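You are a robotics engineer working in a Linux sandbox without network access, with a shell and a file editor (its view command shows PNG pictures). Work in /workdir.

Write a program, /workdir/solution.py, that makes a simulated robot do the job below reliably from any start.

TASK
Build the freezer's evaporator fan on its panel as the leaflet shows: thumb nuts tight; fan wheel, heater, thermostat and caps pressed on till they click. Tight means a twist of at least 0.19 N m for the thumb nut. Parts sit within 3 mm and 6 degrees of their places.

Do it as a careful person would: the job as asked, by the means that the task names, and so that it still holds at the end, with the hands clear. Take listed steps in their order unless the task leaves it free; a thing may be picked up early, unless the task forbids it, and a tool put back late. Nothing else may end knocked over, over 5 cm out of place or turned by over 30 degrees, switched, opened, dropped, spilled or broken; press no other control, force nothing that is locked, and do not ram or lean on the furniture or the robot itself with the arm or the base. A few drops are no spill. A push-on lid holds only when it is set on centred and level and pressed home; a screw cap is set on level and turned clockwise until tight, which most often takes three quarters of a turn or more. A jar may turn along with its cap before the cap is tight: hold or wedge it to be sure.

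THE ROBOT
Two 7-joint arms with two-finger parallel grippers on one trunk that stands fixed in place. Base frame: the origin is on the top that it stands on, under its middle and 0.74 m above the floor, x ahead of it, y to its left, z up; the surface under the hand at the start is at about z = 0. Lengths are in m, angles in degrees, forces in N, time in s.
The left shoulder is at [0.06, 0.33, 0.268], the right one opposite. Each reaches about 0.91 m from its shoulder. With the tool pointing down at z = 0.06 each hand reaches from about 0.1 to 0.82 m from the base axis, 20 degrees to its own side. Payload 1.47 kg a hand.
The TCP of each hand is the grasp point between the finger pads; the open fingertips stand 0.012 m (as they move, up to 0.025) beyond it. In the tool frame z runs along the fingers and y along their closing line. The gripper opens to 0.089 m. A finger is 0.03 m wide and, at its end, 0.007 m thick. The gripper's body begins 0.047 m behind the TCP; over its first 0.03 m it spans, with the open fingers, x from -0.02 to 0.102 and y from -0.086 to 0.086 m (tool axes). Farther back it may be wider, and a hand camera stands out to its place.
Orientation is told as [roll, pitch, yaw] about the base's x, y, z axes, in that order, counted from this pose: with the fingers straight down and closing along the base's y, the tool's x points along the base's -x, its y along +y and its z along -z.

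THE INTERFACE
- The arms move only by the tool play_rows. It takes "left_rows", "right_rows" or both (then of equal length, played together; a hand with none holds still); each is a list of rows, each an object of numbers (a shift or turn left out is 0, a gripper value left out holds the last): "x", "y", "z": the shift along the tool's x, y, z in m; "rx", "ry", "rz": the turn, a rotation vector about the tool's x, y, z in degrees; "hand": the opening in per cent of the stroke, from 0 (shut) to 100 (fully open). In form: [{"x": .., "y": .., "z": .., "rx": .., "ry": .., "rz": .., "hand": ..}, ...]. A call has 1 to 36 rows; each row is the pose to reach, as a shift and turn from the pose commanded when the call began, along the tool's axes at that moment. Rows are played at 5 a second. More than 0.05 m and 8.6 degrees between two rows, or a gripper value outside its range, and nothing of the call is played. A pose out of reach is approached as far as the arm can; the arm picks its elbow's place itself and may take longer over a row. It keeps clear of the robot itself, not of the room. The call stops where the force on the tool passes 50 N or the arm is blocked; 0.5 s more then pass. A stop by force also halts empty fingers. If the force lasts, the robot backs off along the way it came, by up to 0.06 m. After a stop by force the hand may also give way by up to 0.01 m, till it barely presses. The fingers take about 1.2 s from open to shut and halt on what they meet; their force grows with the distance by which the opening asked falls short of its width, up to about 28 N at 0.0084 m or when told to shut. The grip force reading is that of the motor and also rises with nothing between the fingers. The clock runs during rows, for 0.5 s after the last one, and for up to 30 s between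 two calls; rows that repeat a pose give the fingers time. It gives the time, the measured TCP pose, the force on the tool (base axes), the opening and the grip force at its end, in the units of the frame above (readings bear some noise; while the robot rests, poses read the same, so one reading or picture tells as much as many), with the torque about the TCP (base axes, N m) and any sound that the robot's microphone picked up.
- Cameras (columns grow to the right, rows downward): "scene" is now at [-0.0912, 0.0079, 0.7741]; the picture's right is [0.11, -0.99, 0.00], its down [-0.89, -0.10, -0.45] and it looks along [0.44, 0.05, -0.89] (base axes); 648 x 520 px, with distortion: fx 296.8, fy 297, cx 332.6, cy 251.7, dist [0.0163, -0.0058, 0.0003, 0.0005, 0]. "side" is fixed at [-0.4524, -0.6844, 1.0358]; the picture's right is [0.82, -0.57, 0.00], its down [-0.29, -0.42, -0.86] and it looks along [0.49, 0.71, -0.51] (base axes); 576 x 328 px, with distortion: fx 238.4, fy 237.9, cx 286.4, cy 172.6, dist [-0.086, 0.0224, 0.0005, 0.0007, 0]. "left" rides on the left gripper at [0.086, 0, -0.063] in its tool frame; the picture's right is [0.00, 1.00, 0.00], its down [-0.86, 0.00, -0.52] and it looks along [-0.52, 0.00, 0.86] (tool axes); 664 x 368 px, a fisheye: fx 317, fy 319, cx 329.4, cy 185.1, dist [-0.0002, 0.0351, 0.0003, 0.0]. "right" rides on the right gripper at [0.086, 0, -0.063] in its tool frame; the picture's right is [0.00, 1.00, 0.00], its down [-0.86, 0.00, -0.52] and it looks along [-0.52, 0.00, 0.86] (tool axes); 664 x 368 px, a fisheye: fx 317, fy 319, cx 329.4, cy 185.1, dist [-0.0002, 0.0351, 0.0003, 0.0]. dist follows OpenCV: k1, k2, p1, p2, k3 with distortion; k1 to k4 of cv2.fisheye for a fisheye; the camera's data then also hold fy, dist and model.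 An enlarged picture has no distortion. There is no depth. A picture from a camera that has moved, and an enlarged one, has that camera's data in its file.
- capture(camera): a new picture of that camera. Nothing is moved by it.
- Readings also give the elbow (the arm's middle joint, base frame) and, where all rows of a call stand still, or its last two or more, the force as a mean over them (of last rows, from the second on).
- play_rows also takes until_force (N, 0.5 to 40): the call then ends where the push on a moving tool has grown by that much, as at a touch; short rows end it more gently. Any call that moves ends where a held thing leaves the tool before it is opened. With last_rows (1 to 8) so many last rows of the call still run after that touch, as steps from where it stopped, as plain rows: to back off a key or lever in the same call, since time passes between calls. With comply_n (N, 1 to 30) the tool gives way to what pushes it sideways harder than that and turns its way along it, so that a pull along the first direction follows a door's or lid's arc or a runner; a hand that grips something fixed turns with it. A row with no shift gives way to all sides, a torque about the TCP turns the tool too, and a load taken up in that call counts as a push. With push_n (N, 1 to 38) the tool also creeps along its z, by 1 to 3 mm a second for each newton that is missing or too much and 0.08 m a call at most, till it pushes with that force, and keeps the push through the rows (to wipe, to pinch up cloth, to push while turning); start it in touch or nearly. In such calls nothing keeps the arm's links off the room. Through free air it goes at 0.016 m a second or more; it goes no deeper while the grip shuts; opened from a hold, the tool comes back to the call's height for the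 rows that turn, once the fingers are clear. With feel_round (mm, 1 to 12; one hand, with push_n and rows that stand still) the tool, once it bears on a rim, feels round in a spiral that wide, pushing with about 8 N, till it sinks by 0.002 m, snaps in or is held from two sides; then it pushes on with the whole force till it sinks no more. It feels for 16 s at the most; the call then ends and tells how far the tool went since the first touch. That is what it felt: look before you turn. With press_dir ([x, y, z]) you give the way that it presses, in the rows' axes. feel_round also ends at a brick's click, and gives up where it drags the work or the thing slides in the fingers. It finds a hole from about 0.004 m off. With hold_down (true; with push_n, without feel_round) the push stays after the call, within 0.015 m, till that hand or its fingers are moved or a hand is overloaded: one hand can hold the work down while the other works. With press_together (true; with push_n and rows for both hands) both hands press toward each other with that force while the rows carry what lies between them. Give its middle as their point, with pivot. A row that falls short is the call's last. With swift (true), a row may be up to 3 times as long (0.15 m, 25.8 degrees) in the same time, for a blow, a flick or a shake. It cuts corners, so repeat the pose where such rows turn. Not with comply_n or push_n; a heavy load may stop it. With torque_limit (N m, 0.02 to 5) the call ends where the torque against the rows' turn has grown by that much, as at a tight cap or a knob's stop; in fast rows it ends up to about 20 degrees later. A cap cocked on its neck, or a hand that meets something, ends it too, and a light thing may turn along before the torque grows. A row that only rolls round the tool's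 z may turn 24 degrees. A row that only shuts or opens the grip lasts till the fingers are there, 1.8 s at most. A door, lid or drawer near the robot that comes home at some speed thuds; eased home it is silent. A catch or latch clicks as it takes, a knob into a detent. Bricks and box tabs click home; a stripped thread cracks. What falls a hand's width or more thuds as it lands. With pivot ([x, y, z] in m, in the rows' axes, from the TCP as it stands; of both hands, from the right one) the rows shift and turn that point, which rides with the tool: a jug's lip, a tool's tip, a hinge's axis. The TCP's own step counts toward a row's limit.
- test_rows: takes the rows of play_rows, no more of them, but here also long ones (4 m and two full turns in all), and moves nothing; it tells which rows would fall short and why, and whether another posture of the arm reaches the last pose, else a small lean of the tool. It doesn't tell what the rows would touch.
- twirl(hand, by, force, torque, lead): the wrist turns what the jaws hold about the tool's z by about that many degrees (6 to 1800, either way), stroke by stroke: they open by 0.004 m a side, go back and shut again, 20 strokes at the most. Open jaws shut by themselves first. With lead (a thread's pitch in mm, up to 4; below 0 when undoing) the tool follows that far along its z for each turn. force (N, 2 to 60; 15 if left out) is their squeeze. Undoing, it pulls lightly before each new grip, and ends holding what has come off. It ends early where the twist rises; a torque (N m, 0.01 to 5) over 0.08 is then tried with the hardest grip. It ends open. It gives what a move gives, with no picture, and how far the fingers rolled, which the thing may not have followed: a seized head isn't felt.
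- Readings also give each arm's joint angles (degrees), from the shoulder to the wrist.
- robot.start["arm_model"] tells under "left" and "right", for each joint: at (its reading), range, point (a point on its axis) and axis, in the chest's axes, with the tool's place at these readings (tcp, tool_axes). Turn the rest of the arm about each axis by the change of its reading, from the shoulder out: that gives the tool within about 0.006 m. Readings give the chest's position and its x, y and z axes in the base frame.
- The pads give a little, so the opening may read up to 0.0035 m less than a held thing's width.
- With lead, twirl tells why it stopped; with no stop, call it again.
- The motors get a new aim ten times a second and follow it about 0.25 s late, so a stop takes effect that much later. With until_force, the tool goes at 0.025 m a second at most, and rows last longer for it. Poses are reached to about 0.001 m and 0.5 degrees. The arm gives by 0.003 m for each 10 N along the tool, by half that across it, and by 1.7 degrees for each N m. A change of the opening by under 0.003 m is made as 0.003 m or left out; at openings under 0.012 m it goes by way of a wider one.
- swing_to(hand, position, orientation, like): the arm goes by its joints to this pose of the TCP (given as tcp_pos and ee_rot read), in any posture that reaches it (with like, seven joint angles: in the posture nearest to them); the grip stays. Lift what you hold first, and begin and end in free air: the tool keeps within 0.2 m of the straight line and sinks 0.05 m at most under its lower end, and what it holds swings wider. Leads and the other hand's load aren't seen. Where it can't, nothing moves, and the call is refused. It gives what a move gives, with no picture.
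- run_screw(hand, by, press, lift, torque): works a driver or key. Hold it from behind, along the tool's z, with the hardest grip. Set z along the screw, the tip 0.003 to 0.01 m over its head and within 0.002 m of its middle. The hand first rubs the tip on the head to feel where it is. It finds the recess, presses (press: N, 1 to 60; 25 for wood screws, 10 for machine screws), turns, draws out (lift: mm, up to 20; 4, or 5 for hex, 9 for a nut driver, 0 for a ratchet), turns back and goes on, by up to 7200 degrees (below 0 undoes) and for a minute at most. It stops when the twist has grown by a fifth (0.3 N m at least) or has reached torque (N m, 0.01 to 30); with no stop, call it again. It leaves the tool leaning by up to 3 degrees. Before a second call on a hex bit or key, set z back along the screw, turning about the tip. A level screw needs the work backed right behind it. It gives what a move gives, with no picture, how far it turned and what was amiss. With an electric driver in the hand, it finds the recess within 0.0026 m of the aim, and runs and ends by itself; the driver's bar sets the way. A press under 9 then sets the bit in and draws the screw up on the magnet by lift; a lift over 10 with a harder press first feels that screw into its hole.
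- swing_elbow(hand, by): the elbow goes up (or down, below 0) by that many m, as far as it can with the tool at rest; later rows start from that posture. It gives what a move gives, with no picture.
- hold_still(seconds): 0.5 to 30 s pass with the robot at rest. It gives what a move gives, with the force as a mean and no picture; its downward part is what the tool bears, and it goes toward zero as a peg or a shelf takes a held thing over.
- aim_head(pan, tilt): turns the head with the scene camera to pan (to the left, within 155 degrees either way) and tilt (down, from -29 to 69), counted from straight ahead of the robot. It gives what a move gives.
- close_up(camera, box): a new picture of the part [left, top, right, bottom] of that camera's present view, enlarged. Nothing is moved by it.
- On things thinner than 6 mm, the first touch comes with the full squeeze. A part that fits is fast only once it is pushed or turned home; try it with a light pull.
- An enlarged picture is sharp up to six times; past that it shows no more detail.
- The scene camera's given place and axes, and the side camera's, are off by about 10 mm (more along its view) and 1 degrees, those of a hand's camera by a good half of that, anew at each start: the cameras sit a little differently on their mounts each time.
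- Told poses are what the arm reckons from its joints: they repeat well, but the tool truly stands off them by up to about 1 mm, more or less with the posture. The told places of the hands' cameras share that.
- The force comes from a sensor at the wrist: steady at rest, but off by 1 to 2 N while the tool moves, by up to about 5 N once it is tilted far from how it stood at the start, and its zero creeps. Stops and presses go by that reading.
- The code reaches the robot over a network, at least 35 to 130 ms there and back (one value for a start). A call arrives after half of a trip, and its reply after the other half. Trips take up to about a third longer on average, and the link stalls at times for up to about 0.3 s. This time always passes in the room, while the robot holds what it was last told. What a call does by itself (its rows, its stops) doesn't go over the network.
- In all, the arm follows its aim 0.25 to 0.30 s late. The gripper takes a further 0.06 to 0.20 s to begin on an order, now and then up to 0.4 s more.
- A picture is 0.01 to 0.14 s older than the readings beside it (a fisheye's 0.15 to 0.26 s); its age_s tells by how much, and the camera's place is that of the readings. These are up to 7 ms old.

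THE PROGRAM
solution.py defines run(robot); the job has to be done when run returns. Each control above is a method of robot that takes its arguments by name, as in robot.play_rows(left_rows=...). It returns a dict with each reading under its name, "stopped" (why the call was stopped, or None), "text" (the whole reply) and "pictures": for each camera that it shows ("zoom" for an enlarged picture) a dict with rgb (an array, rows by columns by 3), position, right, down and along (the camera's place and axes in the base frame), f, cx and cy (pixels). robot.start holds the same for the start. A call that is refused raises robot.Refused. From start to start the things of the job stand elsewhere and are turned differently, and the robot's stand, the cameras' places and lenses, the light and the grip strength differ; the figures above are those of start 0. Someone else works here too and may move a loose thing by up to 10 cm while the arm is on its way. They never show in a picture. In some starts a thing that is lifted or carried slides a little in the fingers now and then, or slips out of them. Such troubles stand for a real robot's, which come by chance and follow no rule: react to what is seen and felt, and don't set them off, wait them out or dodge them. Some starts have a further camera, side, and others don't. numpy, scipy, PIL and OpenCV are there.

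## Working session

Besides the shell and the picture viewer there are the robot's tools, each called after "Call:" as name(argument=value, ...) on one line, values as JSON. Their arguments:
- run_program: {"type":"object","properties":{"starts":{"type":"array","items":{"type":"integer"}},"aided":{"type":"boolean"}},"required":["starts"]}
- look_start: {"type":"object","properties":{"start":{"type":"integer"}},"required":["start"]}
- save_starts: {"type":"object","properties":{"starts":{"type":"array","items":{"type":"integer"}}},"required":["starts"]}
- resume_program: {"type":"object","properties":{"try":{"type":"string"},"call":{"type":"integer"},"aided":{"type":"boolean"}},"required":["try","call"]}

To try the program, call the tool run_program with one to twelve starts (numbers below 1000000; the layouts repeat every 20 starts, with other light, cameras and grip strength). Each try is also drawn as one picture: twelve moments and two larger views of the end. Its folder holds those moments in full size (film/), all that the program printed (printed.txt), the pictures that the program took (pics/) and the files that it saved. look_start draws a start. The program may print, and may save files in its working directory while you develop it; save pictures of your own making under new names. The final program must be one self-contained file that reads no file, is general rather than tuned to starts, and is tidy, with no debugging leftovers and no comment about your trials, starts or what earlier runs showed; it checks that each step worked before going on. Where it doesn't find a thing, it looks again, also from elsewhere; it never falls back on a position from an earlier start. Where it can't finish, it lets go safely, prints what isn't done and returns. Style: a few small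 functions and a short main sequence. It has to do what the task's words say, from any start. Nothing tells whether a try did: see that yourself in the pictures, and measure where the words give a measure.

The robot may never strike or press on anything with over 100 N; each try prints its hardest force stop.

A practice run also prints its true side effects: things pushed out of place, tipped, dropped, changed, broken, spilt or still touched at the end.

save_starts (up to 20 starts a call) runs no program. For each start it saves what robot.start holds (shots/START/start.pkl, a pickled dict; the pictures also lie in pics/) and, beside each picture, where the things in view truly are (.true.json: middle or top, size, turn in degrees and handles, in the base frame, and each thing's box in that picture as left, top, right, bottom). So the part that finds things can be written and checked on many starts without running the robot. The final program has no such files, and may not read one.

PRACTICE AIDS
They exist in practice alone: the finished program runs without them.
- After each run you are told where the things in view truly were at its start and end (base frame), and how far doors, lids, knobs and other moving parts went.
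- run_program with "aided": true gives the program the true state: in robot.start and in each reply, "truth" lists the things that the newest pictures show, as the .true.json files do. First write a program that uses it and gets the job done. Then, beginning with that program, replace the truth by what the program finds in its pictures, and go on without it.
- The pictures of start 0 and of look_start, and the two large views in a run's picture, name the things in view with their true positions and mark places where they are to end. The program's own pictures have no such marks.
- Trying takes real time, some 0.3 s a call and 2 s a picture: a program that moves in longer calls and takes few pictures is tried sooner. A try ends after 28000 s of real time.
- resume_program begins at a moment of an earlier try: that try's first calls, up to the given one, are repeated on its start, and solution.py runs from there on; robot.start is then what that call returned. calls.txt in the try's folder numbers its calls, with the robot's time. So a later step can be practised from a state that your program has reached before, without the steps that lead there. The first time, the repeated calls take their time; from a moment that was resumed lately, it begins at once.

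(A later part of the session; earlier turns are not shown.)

View /workdir/viz/a.png

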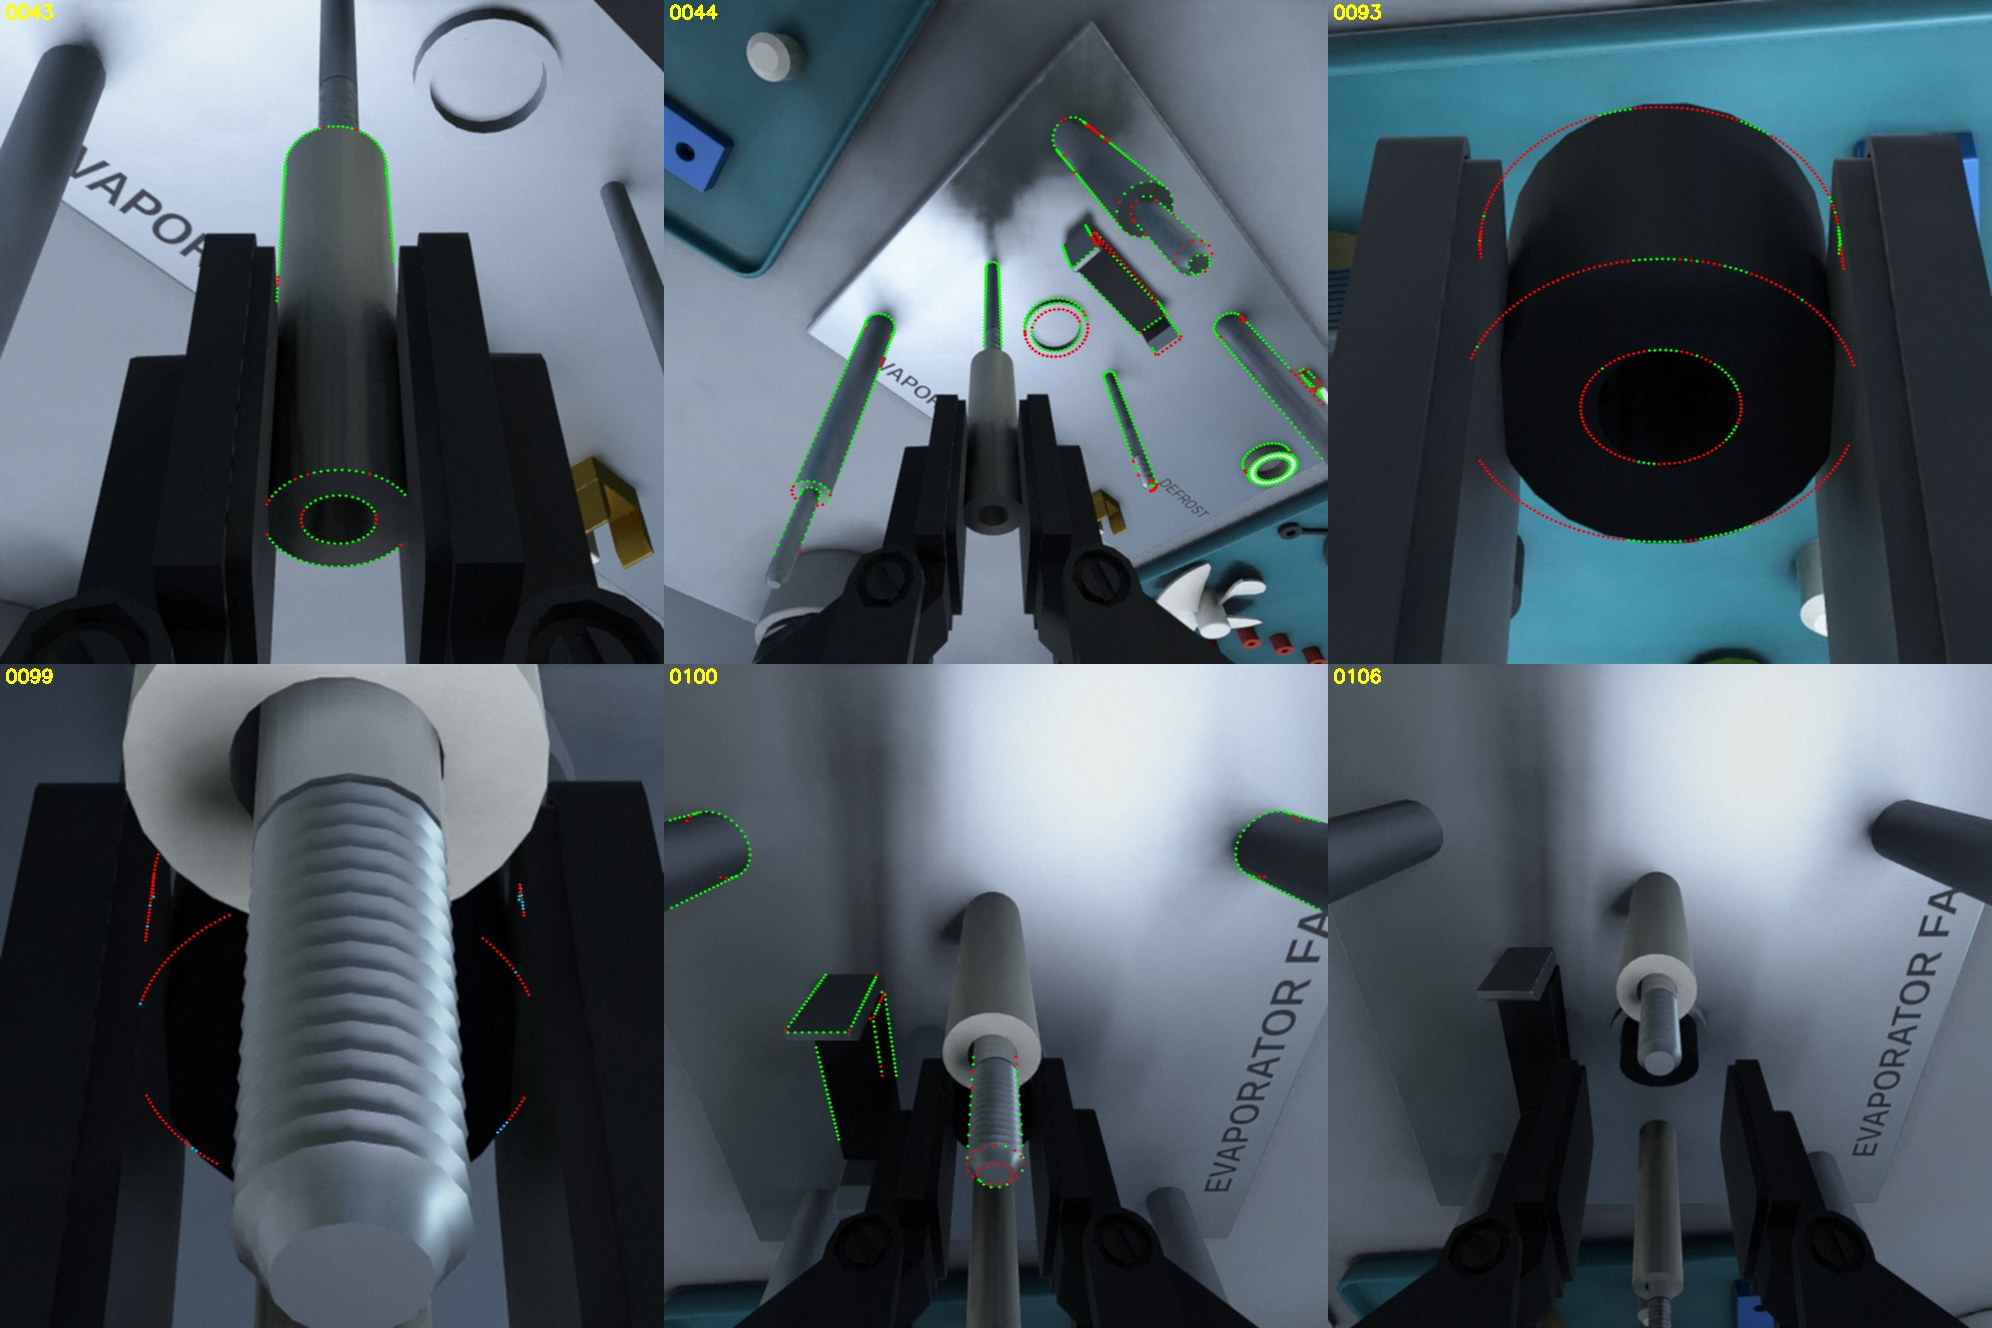

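```bash
cd /workdir; ls; ls src dev runs; wc -l src/* dev/*.py; cat src/a_geometry.py src/b_vision.py
```

```text
dev
pics
runs
shots
solution.py
src
start0
viz
dev:
Ts.pkl
base.py
debug.py
e1.py
e2.py
e3.py
e4.py
fitmotor.py
fitpanel.py
fitparts.py
fitparts2.py
h0.py
kin.py
kin_.py
lib.py
mk.sh
mont.py
motor.pkl
reach.py
th.pkl
th2.pkl
tri.py

runs:
002_start3
003_start3
004_start3
005_start3
006_start3
007_start1
008_start19
008_start3
008_start8
009_start3

src:
a_geometry.py
b_vision.py
c_parts.py
d_hand.py
e_bench.py
f_work.py
   64 src/a_geometry.py
  221 src/b_vision.py
  104 src/c_parts.py
  135 src/d_hand.py
  154 src/e_bench.py
  143 src/f_work.py
   29 dev/base.py
   73 dev/debug.py
   22 dev/e1.py
   21 dev/e2.py
   13 dev/e3.py
   19 dev/e4.py
   20 dev/fitmotor.py
   41 dev/fitpanel.py
   42 dev/fitparts.py
   33 dev/fitparts2.py
   43 dev/h0.py
   45 dev/kin.py
   38 dev/kin_.py
   49 dev/lib.py
    7 dev/mont.py
    9 dev/reach.py
   22 dev/tri.py
 1347 total
"""Builds the evaporator fan on its panel, step by step as the leaflet shows.

All lengths in this file are in mm and all angles in degrees; poses are 4x4 matrices.
Things are found by fitting the edges of simple solid models to the hand cameras' pictures.
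"""
import time
from collections import namedtuple
from dataclasses import dataclass

import cv2
import numpy as np
from scipy.optimize import least_squares
from scipy.spatial.transform import Rotation


# ---------------------------------------------------------------- poses

def pose(at=(0, 0, 0), turn=(0, 0, 0)):
    """The pose with this place and this rotation vector."""
    T = np.eye(4)
    T[:3, :3] = Rotation.from_rotvec(np.array(turn, float), degrees=True).as_matrix()
    T[:3, 3] = at
    return T


def upright(x=0, y=0, z=0, yaw=0):
    return pose((x, y, z), (0, 0, yaw))


def inverse(T):
    return np.linalg.inv(T)


def moved(T, points):
    return np.asarray(points, float) @ T[:3, :3].T + T[:3, 3]


def raised(T, by):
    return pose((0, 0, by)) @ T


def as_vector(T):
    """Shift and rotation vector of a pose, as six numbers."""
    return np.r_[T[:3, 3], Rotation.from_matrix(T[:3, :3]).as_rotvec(degrees=True)]


def yaw_of(T):
    return np.degrees(np.arctan2(T[1, 0], T[0, 0]))


def tilt_of(T):
    return np.degrees(np.arccos(np.clip(T[2, 2], -1, 1)))


def wrapped(angle, period=360):
    return (angle + period / 2) % period - period / 2


def apart(A, B):
    return np.linalg.norm(A[:3, 3] - B[:3, 3])


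def unit(v):
    return v / np.maximum(np.linalg.norm(v, axis=-1, keepdims=True), 1e-9)


# ---------------------------------------------------------------- solid models

class Shape:
    """Upright cylinders (x, y, r, z0, z1; with a top radius after them, cones) and boxes
    (x0, x1, y0, y1, z0, z1), with further edges that are circles (x, y, r, z), lines (from, to) or
    wire hoops (r, z, wire radius). Bulk is cylinders and boxes that only hide and obstruct."""

    def __init__(self, cylinders=(), boxes=(), circles=(), lines=(), hoops=(), bulk=()):
        self.cones = [(*c, c[2])[:6] for c in cylinders]
        self.cylinders = [(x, y, min(r0, r1), z0, z1) for x, y, r0, z0, z1, r1 in self.cones]
        self.cylinders += [b for b in bulk if len(b) == 5]
        self.boxes = list(boxes) + [b for b in bulk if len(b) == 6]
        self.circles, self.hoops = list(circles), list(hoops)
        for x, y, r0, z0, z1, r1 in self.cones:
            self.circles += [(x, y, r0, z0), (x, y, r1, z1)]
        self.lines = list(lines)
        for x0, x1, y0, y1, z0, z1 in boxes:
            ring = [(x0, y0), (x1, y0), (x1, y1), (x0, y1)]
            for a, b in zip(ring, ring[1:] + ring[:1]):
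                self.lines += [((*a, z0), (*b, z0)), ((*a, z1), (*b, z1)), ((*a, z0), (*a, z1))]

    def edges(self, eye, step):
        """Points along the edges and outlines seen from eye, with the edges' directions."""
        lines, points, directions = list(self.lines), [], []
        for x, y, r0, z0, z1, r1 in self.cones:
            grazing = (r0 + (r1 - r0) * (eye[2] - z0) / (z1 - z0)) / np.hypot(eye[0] - x, eye[1] - y)
            for side in (-1, 1) if abs(grazing) < 1 else ():
                a = np.arctan2(eye[1] - y, eye[0] - x) + side * np.arccos(grazing)
                lines.append([(x + r * np.cos(a), y + r * np.sin(a), z) for r, z in ((r0, z0), (r1, z1))])
        for a, b in np.array(lines, float).reshape(-1, 2, 3):
            n = int(np.linalg.norm(b - a) / step + 0.37) + 1
            points.append(a + np.outer((np.arange(n) + 0.5) / n, b - a))
            directions.append(np.tile(unit(b - a), (n, 1)))
        wires = [(0, 0, r, z, side * wire) for r, z, wire in self.hoops for side in (-1, 1)]
        for x, y, r, z, wire in [(*circle, 0) for circle in self.circles] + wires:
            a = np.linspace(0, 2 * np.pi, int(6.3 * r / step) + 6, endpoint=False)
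            ring = np.c_[x + r * np.cos(a), y + r * np.sin(a), np.full_like(a, z)]
            directions.append(np.c_[-np.sin(a), np.cos(a), np.zeros_like(a)])
            points.append(ring + wire * unit(np.cross(directions[-1], eye - ring)) if wire else ring)
        return np.vstack(points), np.vstack(directions)

    def hides(self, points, eye, grow):
        """Which points lie behind a solid, grown by so much all round."""
        ray = eye - points
        ray[np.abs(ray) < 1e-6] = 1e-6
        hidden = np.zeros(len(points), bool)
        for box in self.boxes:
            low, high = np.array(box[::2]) - grow, np.array(box[1::2]) + grow
            t0, t1 = (low - points) / ray, (high - points) / ray
            hidden |= np.minimum(np.maximum(t0, t1).min(1), 1) > np.maximum(np.minimum(t0, t1).max(1), 0)
        flat = (ray[:, :2] ** 2).sum(1)
        for x, y, r, z0, z1 in self.cylinders:
            offset = points[:, :2] - (x, y)
            mid = -(offset * ray[:, :2]).sum(1) / flat
            half = np.sqrt(np.maximum(mid ** 2 - ((offset ** 2).sum(1) - (r + grow) ** 2) / flat, 0))
            t0, t1 = (z0 - grow - points[:, 2]) / ray[:, 2], (z1 + grow - points[:, 2]) / ray[:, 2]
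            enter = np.maximum(np.maximum(mid - half, np.minimum(t0, t1)), 0)
            hidden |= np.minimum(np.minimum(mid + half, np.maximum(t0, t1)), 1) > enter
        return hidden

    def distances(self, points):
        """How near the points come to each of its solids (below 0: inside it)."""
        gaps = [np.maximum(np.array(b[::2]) - points, points - np.array(b[1::2])) for b in self.boxes]
        gaps += [np.c_[np.hypot(points[:, 0] - x, points[:, 1] - y) - r,
                       np.maximum(z0 - points[:, 2], points[:, 2] - z1)] for x, y, r, z0, z1 in self.cylinders]
        return np.array([(np.linalg.norm(np.maximum(gap, 0), axis=1) + np.minimum(gap.max(1), 0)).min() for gap in gaps])


class Lying(Shape):
    """A shape whose cylinders lie along y instead of standing."""
    SWAP = [0, 2, 1]

    def edges(self, eye, step):
        return tuple(a[:, self.SWAP] for a in super().edges(eye[self.SWAP], step))

    def hides(self, points, eye, grow):
        return super().hides(points[:, self.SWAP], eye[self.SWAP], grow)

    def distances(self, points):
        return super().distances(points[:, self.SWAP])


# ---------------------------------------------------------------- pictures

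Fit = namedtuple("Fit", "pose share count information")


class View:
    """An undistorted picture, the camera's pose, and the (shape, pose) pairs that block its sight."""

    def __init__(self, picture, camera, blockers=()):
        self.rgb = picture["rgb"].astype(np.float32)
        self.lens = np.array([[picture["f"], 0, picture["cx"]], [0, picture["f"], picture["cy"]], [0, 0, 1]])
        self.camera, self.blockers, self.maps = camera, list(blockers), {}
        smooth = cv2.GaussianBlur(16 * np.sqrt(self.rgb + 8), (0, 0), 1.1)
        self.slopes = [cv2.Sobel(smooth, -1, dx, 1 - dx, scale=1 / 8) for dx in (1, 0)]
        self.grain = max(0.25, float(np.median(np.linalg.norm(self.slopes[0], axis=2))))

    def project(self, points):
        seen = moved(inverse(self.camera), points) @ self.lens.T
        return seen[:, :2] / np.maximum(seen[:, 2:], 1), seen[:, 2]

    def shows(self, points, others=(), grow=0.6):
        pixels, depth = self.project(points)
        shown = (depth > 20) & (pixels > 4).all(1) & (pixels < np.array(self.rgb.shape[1::-1]) - 5).all(1)
        for shape, T in [*self.blockers, *others]:
            if shown.any():
                back = inverse(T)
                shown[shown] = ~shape.hides(moved(back, points[shown]), moved(back, self.camera[:3, 3]), grow)
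        return shown

    def edges(self, shape, T, step, others=()):
        """The shape's visible edge points: base frame places, pixels, and normals in the picture."""
        eye = moved(inverse(T), self.camera[:3, 3])
        points, directions = shape.edges(eye, step)
        open_ = ~shape.hides(points, eye, -0.2)
        points, directions = moved(T, points[open_]), directions[open_] @ T[:3, :3].T
        shown = self.shows(points, others)
        points, directions = points[shown], directions[shown]
        pixels = self.project(points)[0]
        along = unit(self.project(points + 0.1 * directions)[0] - pixels)
        return points, pixels, np.c_[-along[:, 1], along[:, 0]]

    def nearest_edges(self, pixels, normals, reach):
        """For each pixel: how far along its normal the likeliest edge lies, and how strong it is."""
        steps = np.arange(-np.ceil(reach) - 1, np.ceil(reach) + 2)
        along = np.c_[normals[:, 1], -normals[:, 0]]
        spots = pixels[:, None] + steps[None, :, None] * normals[:, None]
        sx, sy = (sum(sample(s, spots + k * along[:, None]) for k in (-1.5, 0, 1.5)) / 3 for s in self.slopes)
        nx, ny = normals[:, 0, None, None], normals[:, 1, None, None]
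        across = np.linalg.norm(sx * nx + sy * ny, axis=2)
        strength = (across - 1.5 * np.linalg.norm(sx * ny - sy * nx, axis=2))[:, 1:-1] / self.grain
        peak = (across[:, 1:-1] >= across[:, :-2]) & (across[:, 1:-1] > across[:, 2:]) & (strength > 2)
        merit = peak * np.log1p(np.maximum(strength, 0)) * np.exp(-0.7 * (steps[1:-1] / reach) ** 2)
        rows, best = np.arange(len(pixels)), merit.argmax(1)
        a, b, c = (across[rows, best + k] for k in range(3))
        offset = steps[best + 1] + np.clip(0.5 * (a - c) / np.minimum(a - 2 * b + c, -1e-6), -0.5, 0.5)
        return offset, strength[rows, best] * peak[rows, best]

    def edge_maps(self, width):
        """For each of twelve directions, a picture of where such edges are, spread by width pixels."""
        if width not in self.maps:
            self.maps[width] = []
            for a in np.arange(12) * np.pi / 12:
                c, s = float(np.cos(a)), float(np.sin(a))
                across = np.linalg.norm(self.slopes[0] * c + self.slopes[1] * s, axis=2)
                along = np.linalg.norm(self.slopes[1] * c - self.slopes[0] * s, axis=2)
                edge = np.clip(((across - 2 * along) / self.grain - 1.5) / 5, 0, 1)
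                self.maps[width].append(cv2.blur(cv2.dilate(edge, np.ones((width, width), np.uint8)), (width, width)))
        return self.maps[width]

    def colour(self, points):
        return np.median(sample(self.rgb, self.project(points)[0][None])[0], axis=0)


def sample(image, pixels):
    return cv2.remap(image, pixels.astype(np.float32), None, cv2.INTER_LINEAR)


def fit(views, shape, start, slack, reach=3.0, others=(), frame=None):
    """Moves a shape from the pose start till its edges lie on those of the pictures.

    slack is how far it may well shift along and turn about the axes of frame (six numbers);
    reach is how far edges are looked for at first. share tells how much of the outline was found."""
    frame = pose(start[:3, 3]) if frame is None else frame
    T, prior = start, np.diag(1 / np.square(np.array(slack, float)))
    for narrowing in (1, 1, 0.7, 0.5, 0.35, 0.25, 0.15, 0.1, 0, 0):
        slopes, errors, weights, hits = [], [], [], []
        for view in views:
            scale = view.lens[0, 0] / apart(view.camera, T)
            points, pixels, normals = view.edges(shape, T, 6 / scale, others)
            if len(points) < 4:
                continue
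            span = max(2.5, reach * scale * narrowing)
            offset, strength = view.nearest_edges(pixels, normals, span)
            shifts = [((view.project(points + 0.01 * axis)[0] - pixels) * normals).sum(1) / 0.01 for axis in frame[:3, :3].T]
            pull = np.array(shifts).T
            slopes.append(np.c_[pull, np.radians(np.cross(moved(inverse(frame), points), pull))])
            errors.append(offset)
            weights.append(np.minimum(strength / 8, 1) / (1 + (offset / (0.35 * span)) ** 2) / (0.6 * span) ** 2)
            hits.append((strength > 0) & (np.abs(offset) < max(1.3, 0.3 * scale)))
        if not slopes:
            return Fit(T, 0.0, 0, prior)
        J, e, w, hit = np.vstack(slopes), np.concatenate(errors), np.concatenate(weights), np.concatenate(hits)
        so_far = as_vector(inverse(frame) @ T @ inverse(start) @ frame)
        information = J.T @ (J * w[:, None]) + prior
        total = so_far + np.linalg.solve(information, J.T @ (w * e) - prior @ so_far)
        T = frame @ pose(total[:3], total[3:]) @ inverse(frame) @ start
    return Fit(T, float(hit.mean()), len(hit), information)


def search(view, shape, stance, middle, radius, yaws, cell, others=(), most=4):
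    """Slides a shape, held in the pose stance, over the table; returns the best (score, pose) pairs."""
    scale = view.lens[0, 0] / apart(view.camera, upright(*middle) @ stance)
    maps = view.edge_maps(2 * int(max(1, 0.7 * cell * scale)) + 1)
    n = int(radius / cell) + 1
    camera = view.lens @ inverse(view.camera)[:3]
    best, best_yaw = np.zeros((2, 2 * n + 1, 2 * n + 1), np.float32)
    for yaw in yaws:
        T = upright(*middle, 0, yaw) @ stance
        eye = moved(inverse(T), view.camera[:3, 3])
        points, directions = shape.edges(eye, max(2, cell))
        keep = np.flatnonzero(~shape.hides(points, eye, -0.2))
        for other, place in others:
            keep = keep[~other.hides(moved(inverse(place), points[keep]), moved(inverse(place), eye), 0)]
        keep = keep[np.linspace(0, len(keep) - 1, min(len(keep), 120)).astype(int)]
        points = moved(T, points[keep])
        along = view.project(points + 0.1 * directions[keep] @ T[:3, :3].T)[0] - view.project(points)[0]
        bins = np.round(np.arctan2(along[:, 0], -along[:, 1]) / np.pi * 12).astype(int) % 12
        score, warp = np.zeros_like(best), np.c_[camera[:, :2] * cell, np.zeros(3)]
        for warp[:, 2], b in zip((points - (n * cell, n * cell, 0)) @ camera[:, :3].T + camera[:, 3], bins):
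            score += cv2.warpPerspective(maps[b], warp, score.shape, flags=cv2.WARP_INVERSE_MAP)
        score /= len(points)
        best_yaw[score > best] = yaw
        best = np.maximum(best, score)
    rows, cols = np.nonzero((best >= cv2.dilate(best, np.ones((7, 7), np.uint8))) & (best > 0.2))
    order = np.argsort(-best[rows, cols])[:most]
    return [(best[r, c], upright(middle[0] + (c - n) * cell, middle[1] + (r - n) * cell, 0, best_yaw[r, c]) @ stance)
            for r, c in zip(rows[order], cols[order])]
```

```bash
cd /workdir; cat src/c_parts.py src/d_hand.py
```

```text
# ---------------------------------------------------------------- the panel and its parts

# The panel's frame lies under the fan's axis; its x points to the heater, its y to the motor's coil.
PILLARS = [(x, y) for x in (-64, 64) for y in (-64, 64)]
STUDS = [(-46, 0), (46, 0)]
SIDES = (-1, 1)
PLATE = (-89, 199, -94.3, 94.3, 0, 10)


def panel_shape(with_outline):
    def strip(x, y0, y1, z0, z1):
        return [((x, y0, z0), (x, y0, z1)), ((x, y0, z1), (x, y1, z1)), ((x, y1, z1), (x, y1, z0))]

    guides = [line for s in SIDES for line in strip(31 * s, 31.2, 44.9, 10.5, 38.5)]
    clips = [line for a in SIDES for b in SIDES for line in strip(127 + 10.4 * a, 61.2 * b, 71.2 * b, 12, 31)]
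    return Shape(
        cylinders=[(*p, 7.4, 10.5, 115.2, 5.95) for p in PILLARS] + [(*p, 3, 115.2, 142.3) for p in PILLARS]
        + [(*p, 3, 10.5, 86) for p in STUDS] + [(0, 0, 16, 10.5, 15.6), (171.2, 30, 14.5, 10.5, 18.5)],
        boxes=[(-25.3, 25.3, 30.1, 45.9, 10.5, 24.1), (119.2, 134.8, 76.5, 80, 10.5, 27.2),
               (119.2, 134.8, -80, -76.5, 10.5, 27.2)] + [PLATE] * with_outline,
        circles=[(0, 0, 12.6, 15.6), (171.2, 30, 10.3, 18.5)] + [(*p, 1.65, 145) for p in PILLARS]
        + [(*p, 1.85, 87.3) for p in STUDS],
        lines=guides + clips,
        bulk=[PLATE, (25.5, 30.5, 31.5, 44.5, 10, 35), (-30.5, -25.5, 31.5, 44.5, 10, 35),
              (118, 136, 61.5, 71, 10, 24), (118, 136, -71, -61.5, 10, 24)])


def tube(radius, height, bore):
    return Shape([(0, 0, radius, 0, height)], circles=[(0, 0, bore, height)])


def wheel_shape():
    outline = [(11.8, -25.7, 3), (35, -35.6, 3), (44, -35.9, 3)] + [(50, 32.8 * k, 10 + 7 * k) for k in np.linspace(-1, 1, 7)]
    outline += [(44, 35.9, 17), (35, 35.6, 17), (11.8, 25.7, 17)]
    blades = [[moved(upright(yaw=a + blade), (r, 0, z)) for r, a, z in outline] for blade in range(0, 360, 90)]
    return Shape([(0, 0, 11.8, 16, 29)], lines=[line for b in blades for line in zip(b, b[1:])], bulk=[(0, 0, 49, 0, 2.5)])


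PANEL, PANEL_DETAILS = panel_shape(True), panel_shape(False)


@dataclass(eq=False)
class Part:
    name: str
    shape: Shape
    colour: str
    patch: tuple          # radius and height of a circle that has this colour
    size: float           # the radius that takes it all in
    width: float          # between the fingers
    tips: tuple           # where the fingertips go
    period: int = 0       # the turn after which it looks the same; 0 if round
    round_grip: bool = True   # else the fingers close along its y, or its x if that is its width
    rest: float = 0       # how high its origin is over the surface that it waits on
    across: int = 0       # the tool's turn against it where the grip isn't round


SPACER = Part("spacer", tube(7, 56, 3.5), "white", (5.3, 56), 7, 14, (0, 0, 32))
BUSH = Part("bush", tube(12, 14, 4.85), "black", (8.5, 14), 12, 24, (0, 0, 6))
NUT = Part("thumb nut", tube(12.7, 14, 3.25), "gold", (8, 14), 13, 25.5, (0, 0, 4))
GROMMET = Part("grommet", tube(8, 12, 3.5), "red", (5.8, 12), 8, 16, (0, 0, 2))
CAP = Part("cap", Shape([(0, 0, 7.5, 0, 16), (0, 0, 7.4, 16, 19, 4.5)]), "white", (2.5, 19), 7.5, 15, (0, 0, 3))
THERMOSTAT = Part("thermostat", Shape([(0, 0, 10, 0, 7.5), (0, 0, 11.45, 7.5, 19.5)]), "orange", (6, 20), 11.5, 23, (0, 0, 9.5))
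WHEEL = Part("fan wheel", wheel_shape(), "white", (6, 30), 50, 23.6, (0, 0, 19), 90)
GUARD = Part("guard", Shape([(0, 0, 15.1, 0, 16)] + [(*p, 8, 0, 4) for p in PILLARS], circles=[(*p, 3.7, 4) for p in PILLARS],
                            hoops=[(r, 4.5, 1.25) for r in (29.4, 43.4, 57.4)]), "black", (8, 16), 99, 30, (0, 0, 7), 90)
STRAP = Part("strap", Shape(boxes=[(-57.85, 57.85, -11.9, 11.9, -0.4, 9)], circles=[(0, 0, 4.4, 9)] + [(*p, 3.65, 9) for p in STUDS]),
             "blue", (8, 9), 59, 24, (0, 0, 2), 180, False)
HEATER = Part("heater", Lying([(0, 0, 6.1, -58, 58), (0, 0, 6.9, 58, 74.7), (0, 0, 6.9, -74.7, -58)]),
              "tan", (2.5, 5.5), 75, 12, (0, 0, -5), 180, False, rest=7, across=90)
MOTOR = Part("motor", Shape([(0, 0, 16, 33, 37, 12), (0, 0, 4.5, 37, 46), (0, 0, 2.45, 47, 89.5)],
                            [(-24, 24, -22, 24.3, 13.5, 32.8), (17, 23.9, 24.3, 45.8, 13.3, 32.7), (-23.9, -17, 24.3, 45.8, 13.3, 32.7),
                             (15, 17, 24.5, 50, 9.2, 36.8), (-17, -15, 24.5, 50, 9.2, 36.8)],
                            bulk=[(-15, 15, 26, 47, 11, 35), (0, 0, 12, 9, 13), (0, 0, 4.5, 0, 9)]),
             "any", (8, 37), 55, 72, (0, 14, 16), 360, False, rest=3)

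COLOURS = {
    "any": lambda r, g, b: True,
    "white": lambda r, g, b: min(r, g, b) > 0.72 * max(r, g, b) and g > 70,
    "black": lambda r, g, b: min(r, g, b) > 0.6 * max(r, g, b) - 8,
    "gold": lambda r, g, b: b < 0.75 * g and 0.7 * g < r < 1.5 * g,
    "red": lambda r, g, b: r > 1.4 * max(g, b),
    "orange": lambda r, g, b: r > 1.1 * g > 1.2 * b,
    "blue": lambda r, g, b: b > 1.25 * r and b > 1.1 * g,
    "tan": lambda r, g, b: r > 0.95 * b,
}

# The leaflet's steps: a part, its seat on the panel, the height at which it meets the panel, what holds it.
Step = namedtuple("Step", "part seat entry hold", defaults=["nothing"])
STEPS = [
    *[Step(SPACER, upright(*p, 10), 87.3) for p in STUDS],
    Step(BUSH, upright(0, 0, 10), 15.6),
    Step(MOTOR, upright(0, 0, 15), 25.5),
    Step(BUSH, upright(0, 0, 52), 106),
    Step(STRAP, upright(0, 0, 66), 87.3),
    *[Step(NUT, upright(*p, 75), 87.3, "thread") for p in STUDS],
    Step(WHEEL, upright(0, 0, 88), 106, "click"),
    Step(THERMOSTAT, upright(171.2, 30, 10.5), 18.5, "click"),
    Step(HEATER, upright(127, 0, 22), 36, "click"),
    *[Step(GROMMET, upright(*p, 115), 145) for p in PILLARS],
    Step(GUARD, upright(0, 0, 127), 145),
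    *[Step(CAP, upright(*p, 131), 145, "click") for p in PILLARS],
]


# ---------------------------------------------------------------- the arms

CARRY = 245   # the TCP's height when it travels
DOWN = np.diag([-1.0, 1, -1, 1])   # the tool's axes with the fingers straight down
MOUNT = np.array([[0, -0.8562, -0.5166, 86], [1, 0, 0, 0], [0, -0.5166, 0.8562, -64], [0, 0, 0, 1]])
JOINT_RANGE = np.array([[-175, 175], [-116, 118], [-175, 175], [-3, 181], [-175, 175], [-95, 178], [-175, 175]])


def finger_length(gap):
    """How far the fingertips stand beyond the TCP."""
    return np.sqrt(55 ** 2 - (gap / 2 - 9) ** 2) - 30


def gripper(gap):
    """The gripper's bulk in the tool frame."""
    g, tip = gap / 2, finger_length(gap)
    finger = [(-15, 15, g, g + thick, tip - upper, tip - lower)
              for lower, upper, thick in ((0, 10, 9), (10, 28, 15), (28, 44, 22), (44, 56, 29), (56, 100, max(41, 55 - g)))]
    other = [(x0, x1, -y1, -y0, z0, z1) for x0, x1, y0, y1, z0, z1 in finger]
    body = [(-22, 22, -48, 48, -75, -48), (-50, 38, -45, 45, -125, -75), (38, 70, -12, 12, -100, -70), (70, 102, -14, 14, -85, -48)]
    return finger + other + body


def postures(side, T, wrist):
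    """Joint angles that give the tool pose T; at wrist = 0 the wrist is on the shoulder's side of the tool."""
    def about_y(a):
        return pose(turn=(0, np.degrees(a), 0))[:3, :3]

    upper, fore = np.array([52.5, 0, 293]), np.array([-77.4, 0, 342.5])
    shoulder, axis = np.array([60, 330 * side, 268]), T[:3, 2]
    outward = (T[:3, 3] - shoulder) * (1, 1, 0)
    outward = unit(outward - axis * (outward @ axis))
    offset = np.cos(np.radians(wrist)) * outward + np.sin(np.radians(wrist)) * np.cross(outward, axis)
    span = T[:3, 3] - 246.8 * axis - 76 * offset - shoulder
    bend = (span @ span - upper @ upper - fore @ fore) / (2 * np.linalg.norm(upper) * np.linalg.norm(fore))
    q4 = np.arccos(np.clip(bend, -1, 1)) + np.arctan2(upper[0], upper[2]) - np.arctan2(fore[0], fore[2])
    local = about_y(-q4) @ upper + fore
    cosine = local[2] / np.hypot(span @ axis, span @ offset)
    if max(abs(bend), abs(cosine)) >= 1:
        return []
    found, R6 = [], np.c_[-offset, np.cross(offset, axis), axis]
    for elbow in SIDES:
        a = np.arctan2(span @ offset, span @ axis) + elbow * np.arccos(cosine)
        forearm = np.cos(a) * axis + np.sin(a) * offset
        normal = (span - local[2] * forearm) / local[0]
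        R4 = np.c_[normal, np.cross(forearm, normal), forearm]
        R3, M, N = R4 @ about_y(-q4), R4.T @ R6, R6.T @ T[:3, :3]
        for s in SIDES:
            q = np.degrees([np.arctan2(s * R3[1, 2], s * R3[0, 2]), s * np.arccos(np.clip(R3[2, 2], -1, 1)),
                            np.arctan2(s * R3[2, 1], -s * R3[2, 0]), q4, np.arctan2(-M[0, 1], M[1, 1]),
                            np.arctan2(-M[2, 0], M[2, 2]), np.arctan2(-N[1, 0], -N[0, 0])])
            q[::2] *= -side
            if np.all(q > JOINT_RANGE[:, 0] + 7) and np.all(q < JOINT_RANGE[:, 1] - 7):
                found.append(q)
    return sorted(found, key=lambda q: abs(q[2]))


class Hand:
    """One arm with its gripper and camera."""

    def __init__(self, robot, name):
        self.robot, self.name, self.side = robot, name, 1 if name == "left" else -1
        self.reply, self.mount = robot.start, MOUNT
        self.part = self.held = None   # what it holds, and that part's pose in the tool frame
        self.parked = False

    def call(self, control, **arguments):
        """Runs a control; returns why it was stopped, or None."""
        self.reply = getattr(self.robot, control)(**arguments)
        return self.reply["stopped"]

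    def read(self, key):
        return np.array(self.reply[f"{self.name}_{key}"])

    @property
    def pose(self):
        turn = Rotation.from_euler("xyz", self.read("ee_rot"), degrees=True)
        return pose(1000 * self.read("tcp_pos"), turn.as_rotvec(degrees=True)) @ DOWN

    @property
    def gap(self):
        return 1000 * float(self.read("finger_gap"))

    def reach(self, T):
        """How far a pose is from this arm's shoulder, seen from above."""
        return np.hypot(T[0, 3] - 60, T[1, 3] - 330 * self.side)

    def rows(self, goal, step=40.0):
        way = as_vector(inverse(self.pose) @ goal)
        n = min(35, int(max(np.linalg.norm(way[:3]) / step, np.linalg.norm(way[3:5]) / 6, abs(way[5]) / 6)) + 1)
        way[:3] /= 1000
        rows = [dict(zip(("x", "y", "z", "rx", "ry", "rz"), (way * min(k, n) / n).tolist())) for k in range(1, n + 2)]
        return {f"{self.name}_rows": rows}

    def move(self, goal, step=40.0, **options):
        return self.call("play_rows", **self.rows(goal, step), **options)

    def lift(self, by, step=40.0, **options):
        return self.move(raised(self.pose, by), step, **options)

    def can_move(self, goal):
        return "short" not in self.robot.test_rows(**self.rows(goal))["text"]

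    def open(self, gap):
        self.call("play_rows", **{f"{self.name}_rows": [{"hand": min(100.0, gap / 0.889)}]})

    def swing(self, goal, wrist=0):
        """Goes to a pose through free air; tells whether it got there."""
        options = postures(self.side, goal, wrist)
        if not options:
            return False
        turn = Rotation.from_matrix((goal @ DOWN)[:3, :3]).as_euler("xyz", degrees=True)
        try:
            self.call("swing_to", hand=self.name, position=(goal[:3, 3] / 1000).tolist(), orientation=turn.tolist(),
                      like=options[0].tolist())
        except self.robot.Refused:
            return False
        self.parked = False
        return apart(self.pose, goal) < 5

    def look(self, middle=None, size=None):
        """An enlarged picture of so many mm round a point, or of as much as one takes in."""
        time.sleep(0.2)
        camera, centre, half = self.pose @ self.mount, np.array([329.4, 185.1]), 184
        if middle is not None:
            p = moved(inverse(camera), middle)
            centre = centre + 318 * np.arctan2(np.hypot(*p[:2]), p[2]) * unit(p[:2])
            half = np.clip(318 * np.arctan(size / 2 / np.linalg.norm(p)), 50, 184)
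        centre = np.clip(centre, half, np.array([664, 368]) - half)
        box = [int(v) for v in np.r_[centre - half, centre + half]]
        picture = self.robot.close_up(camera=self.name, box=box)["pictures"]["zoom"]
        gap = max(self.gap, self.part.width) if self.part else self.gap
        return View(picture, camera, [(Shape(bulk=gripper(gap)[:10]), self.pose)])
```

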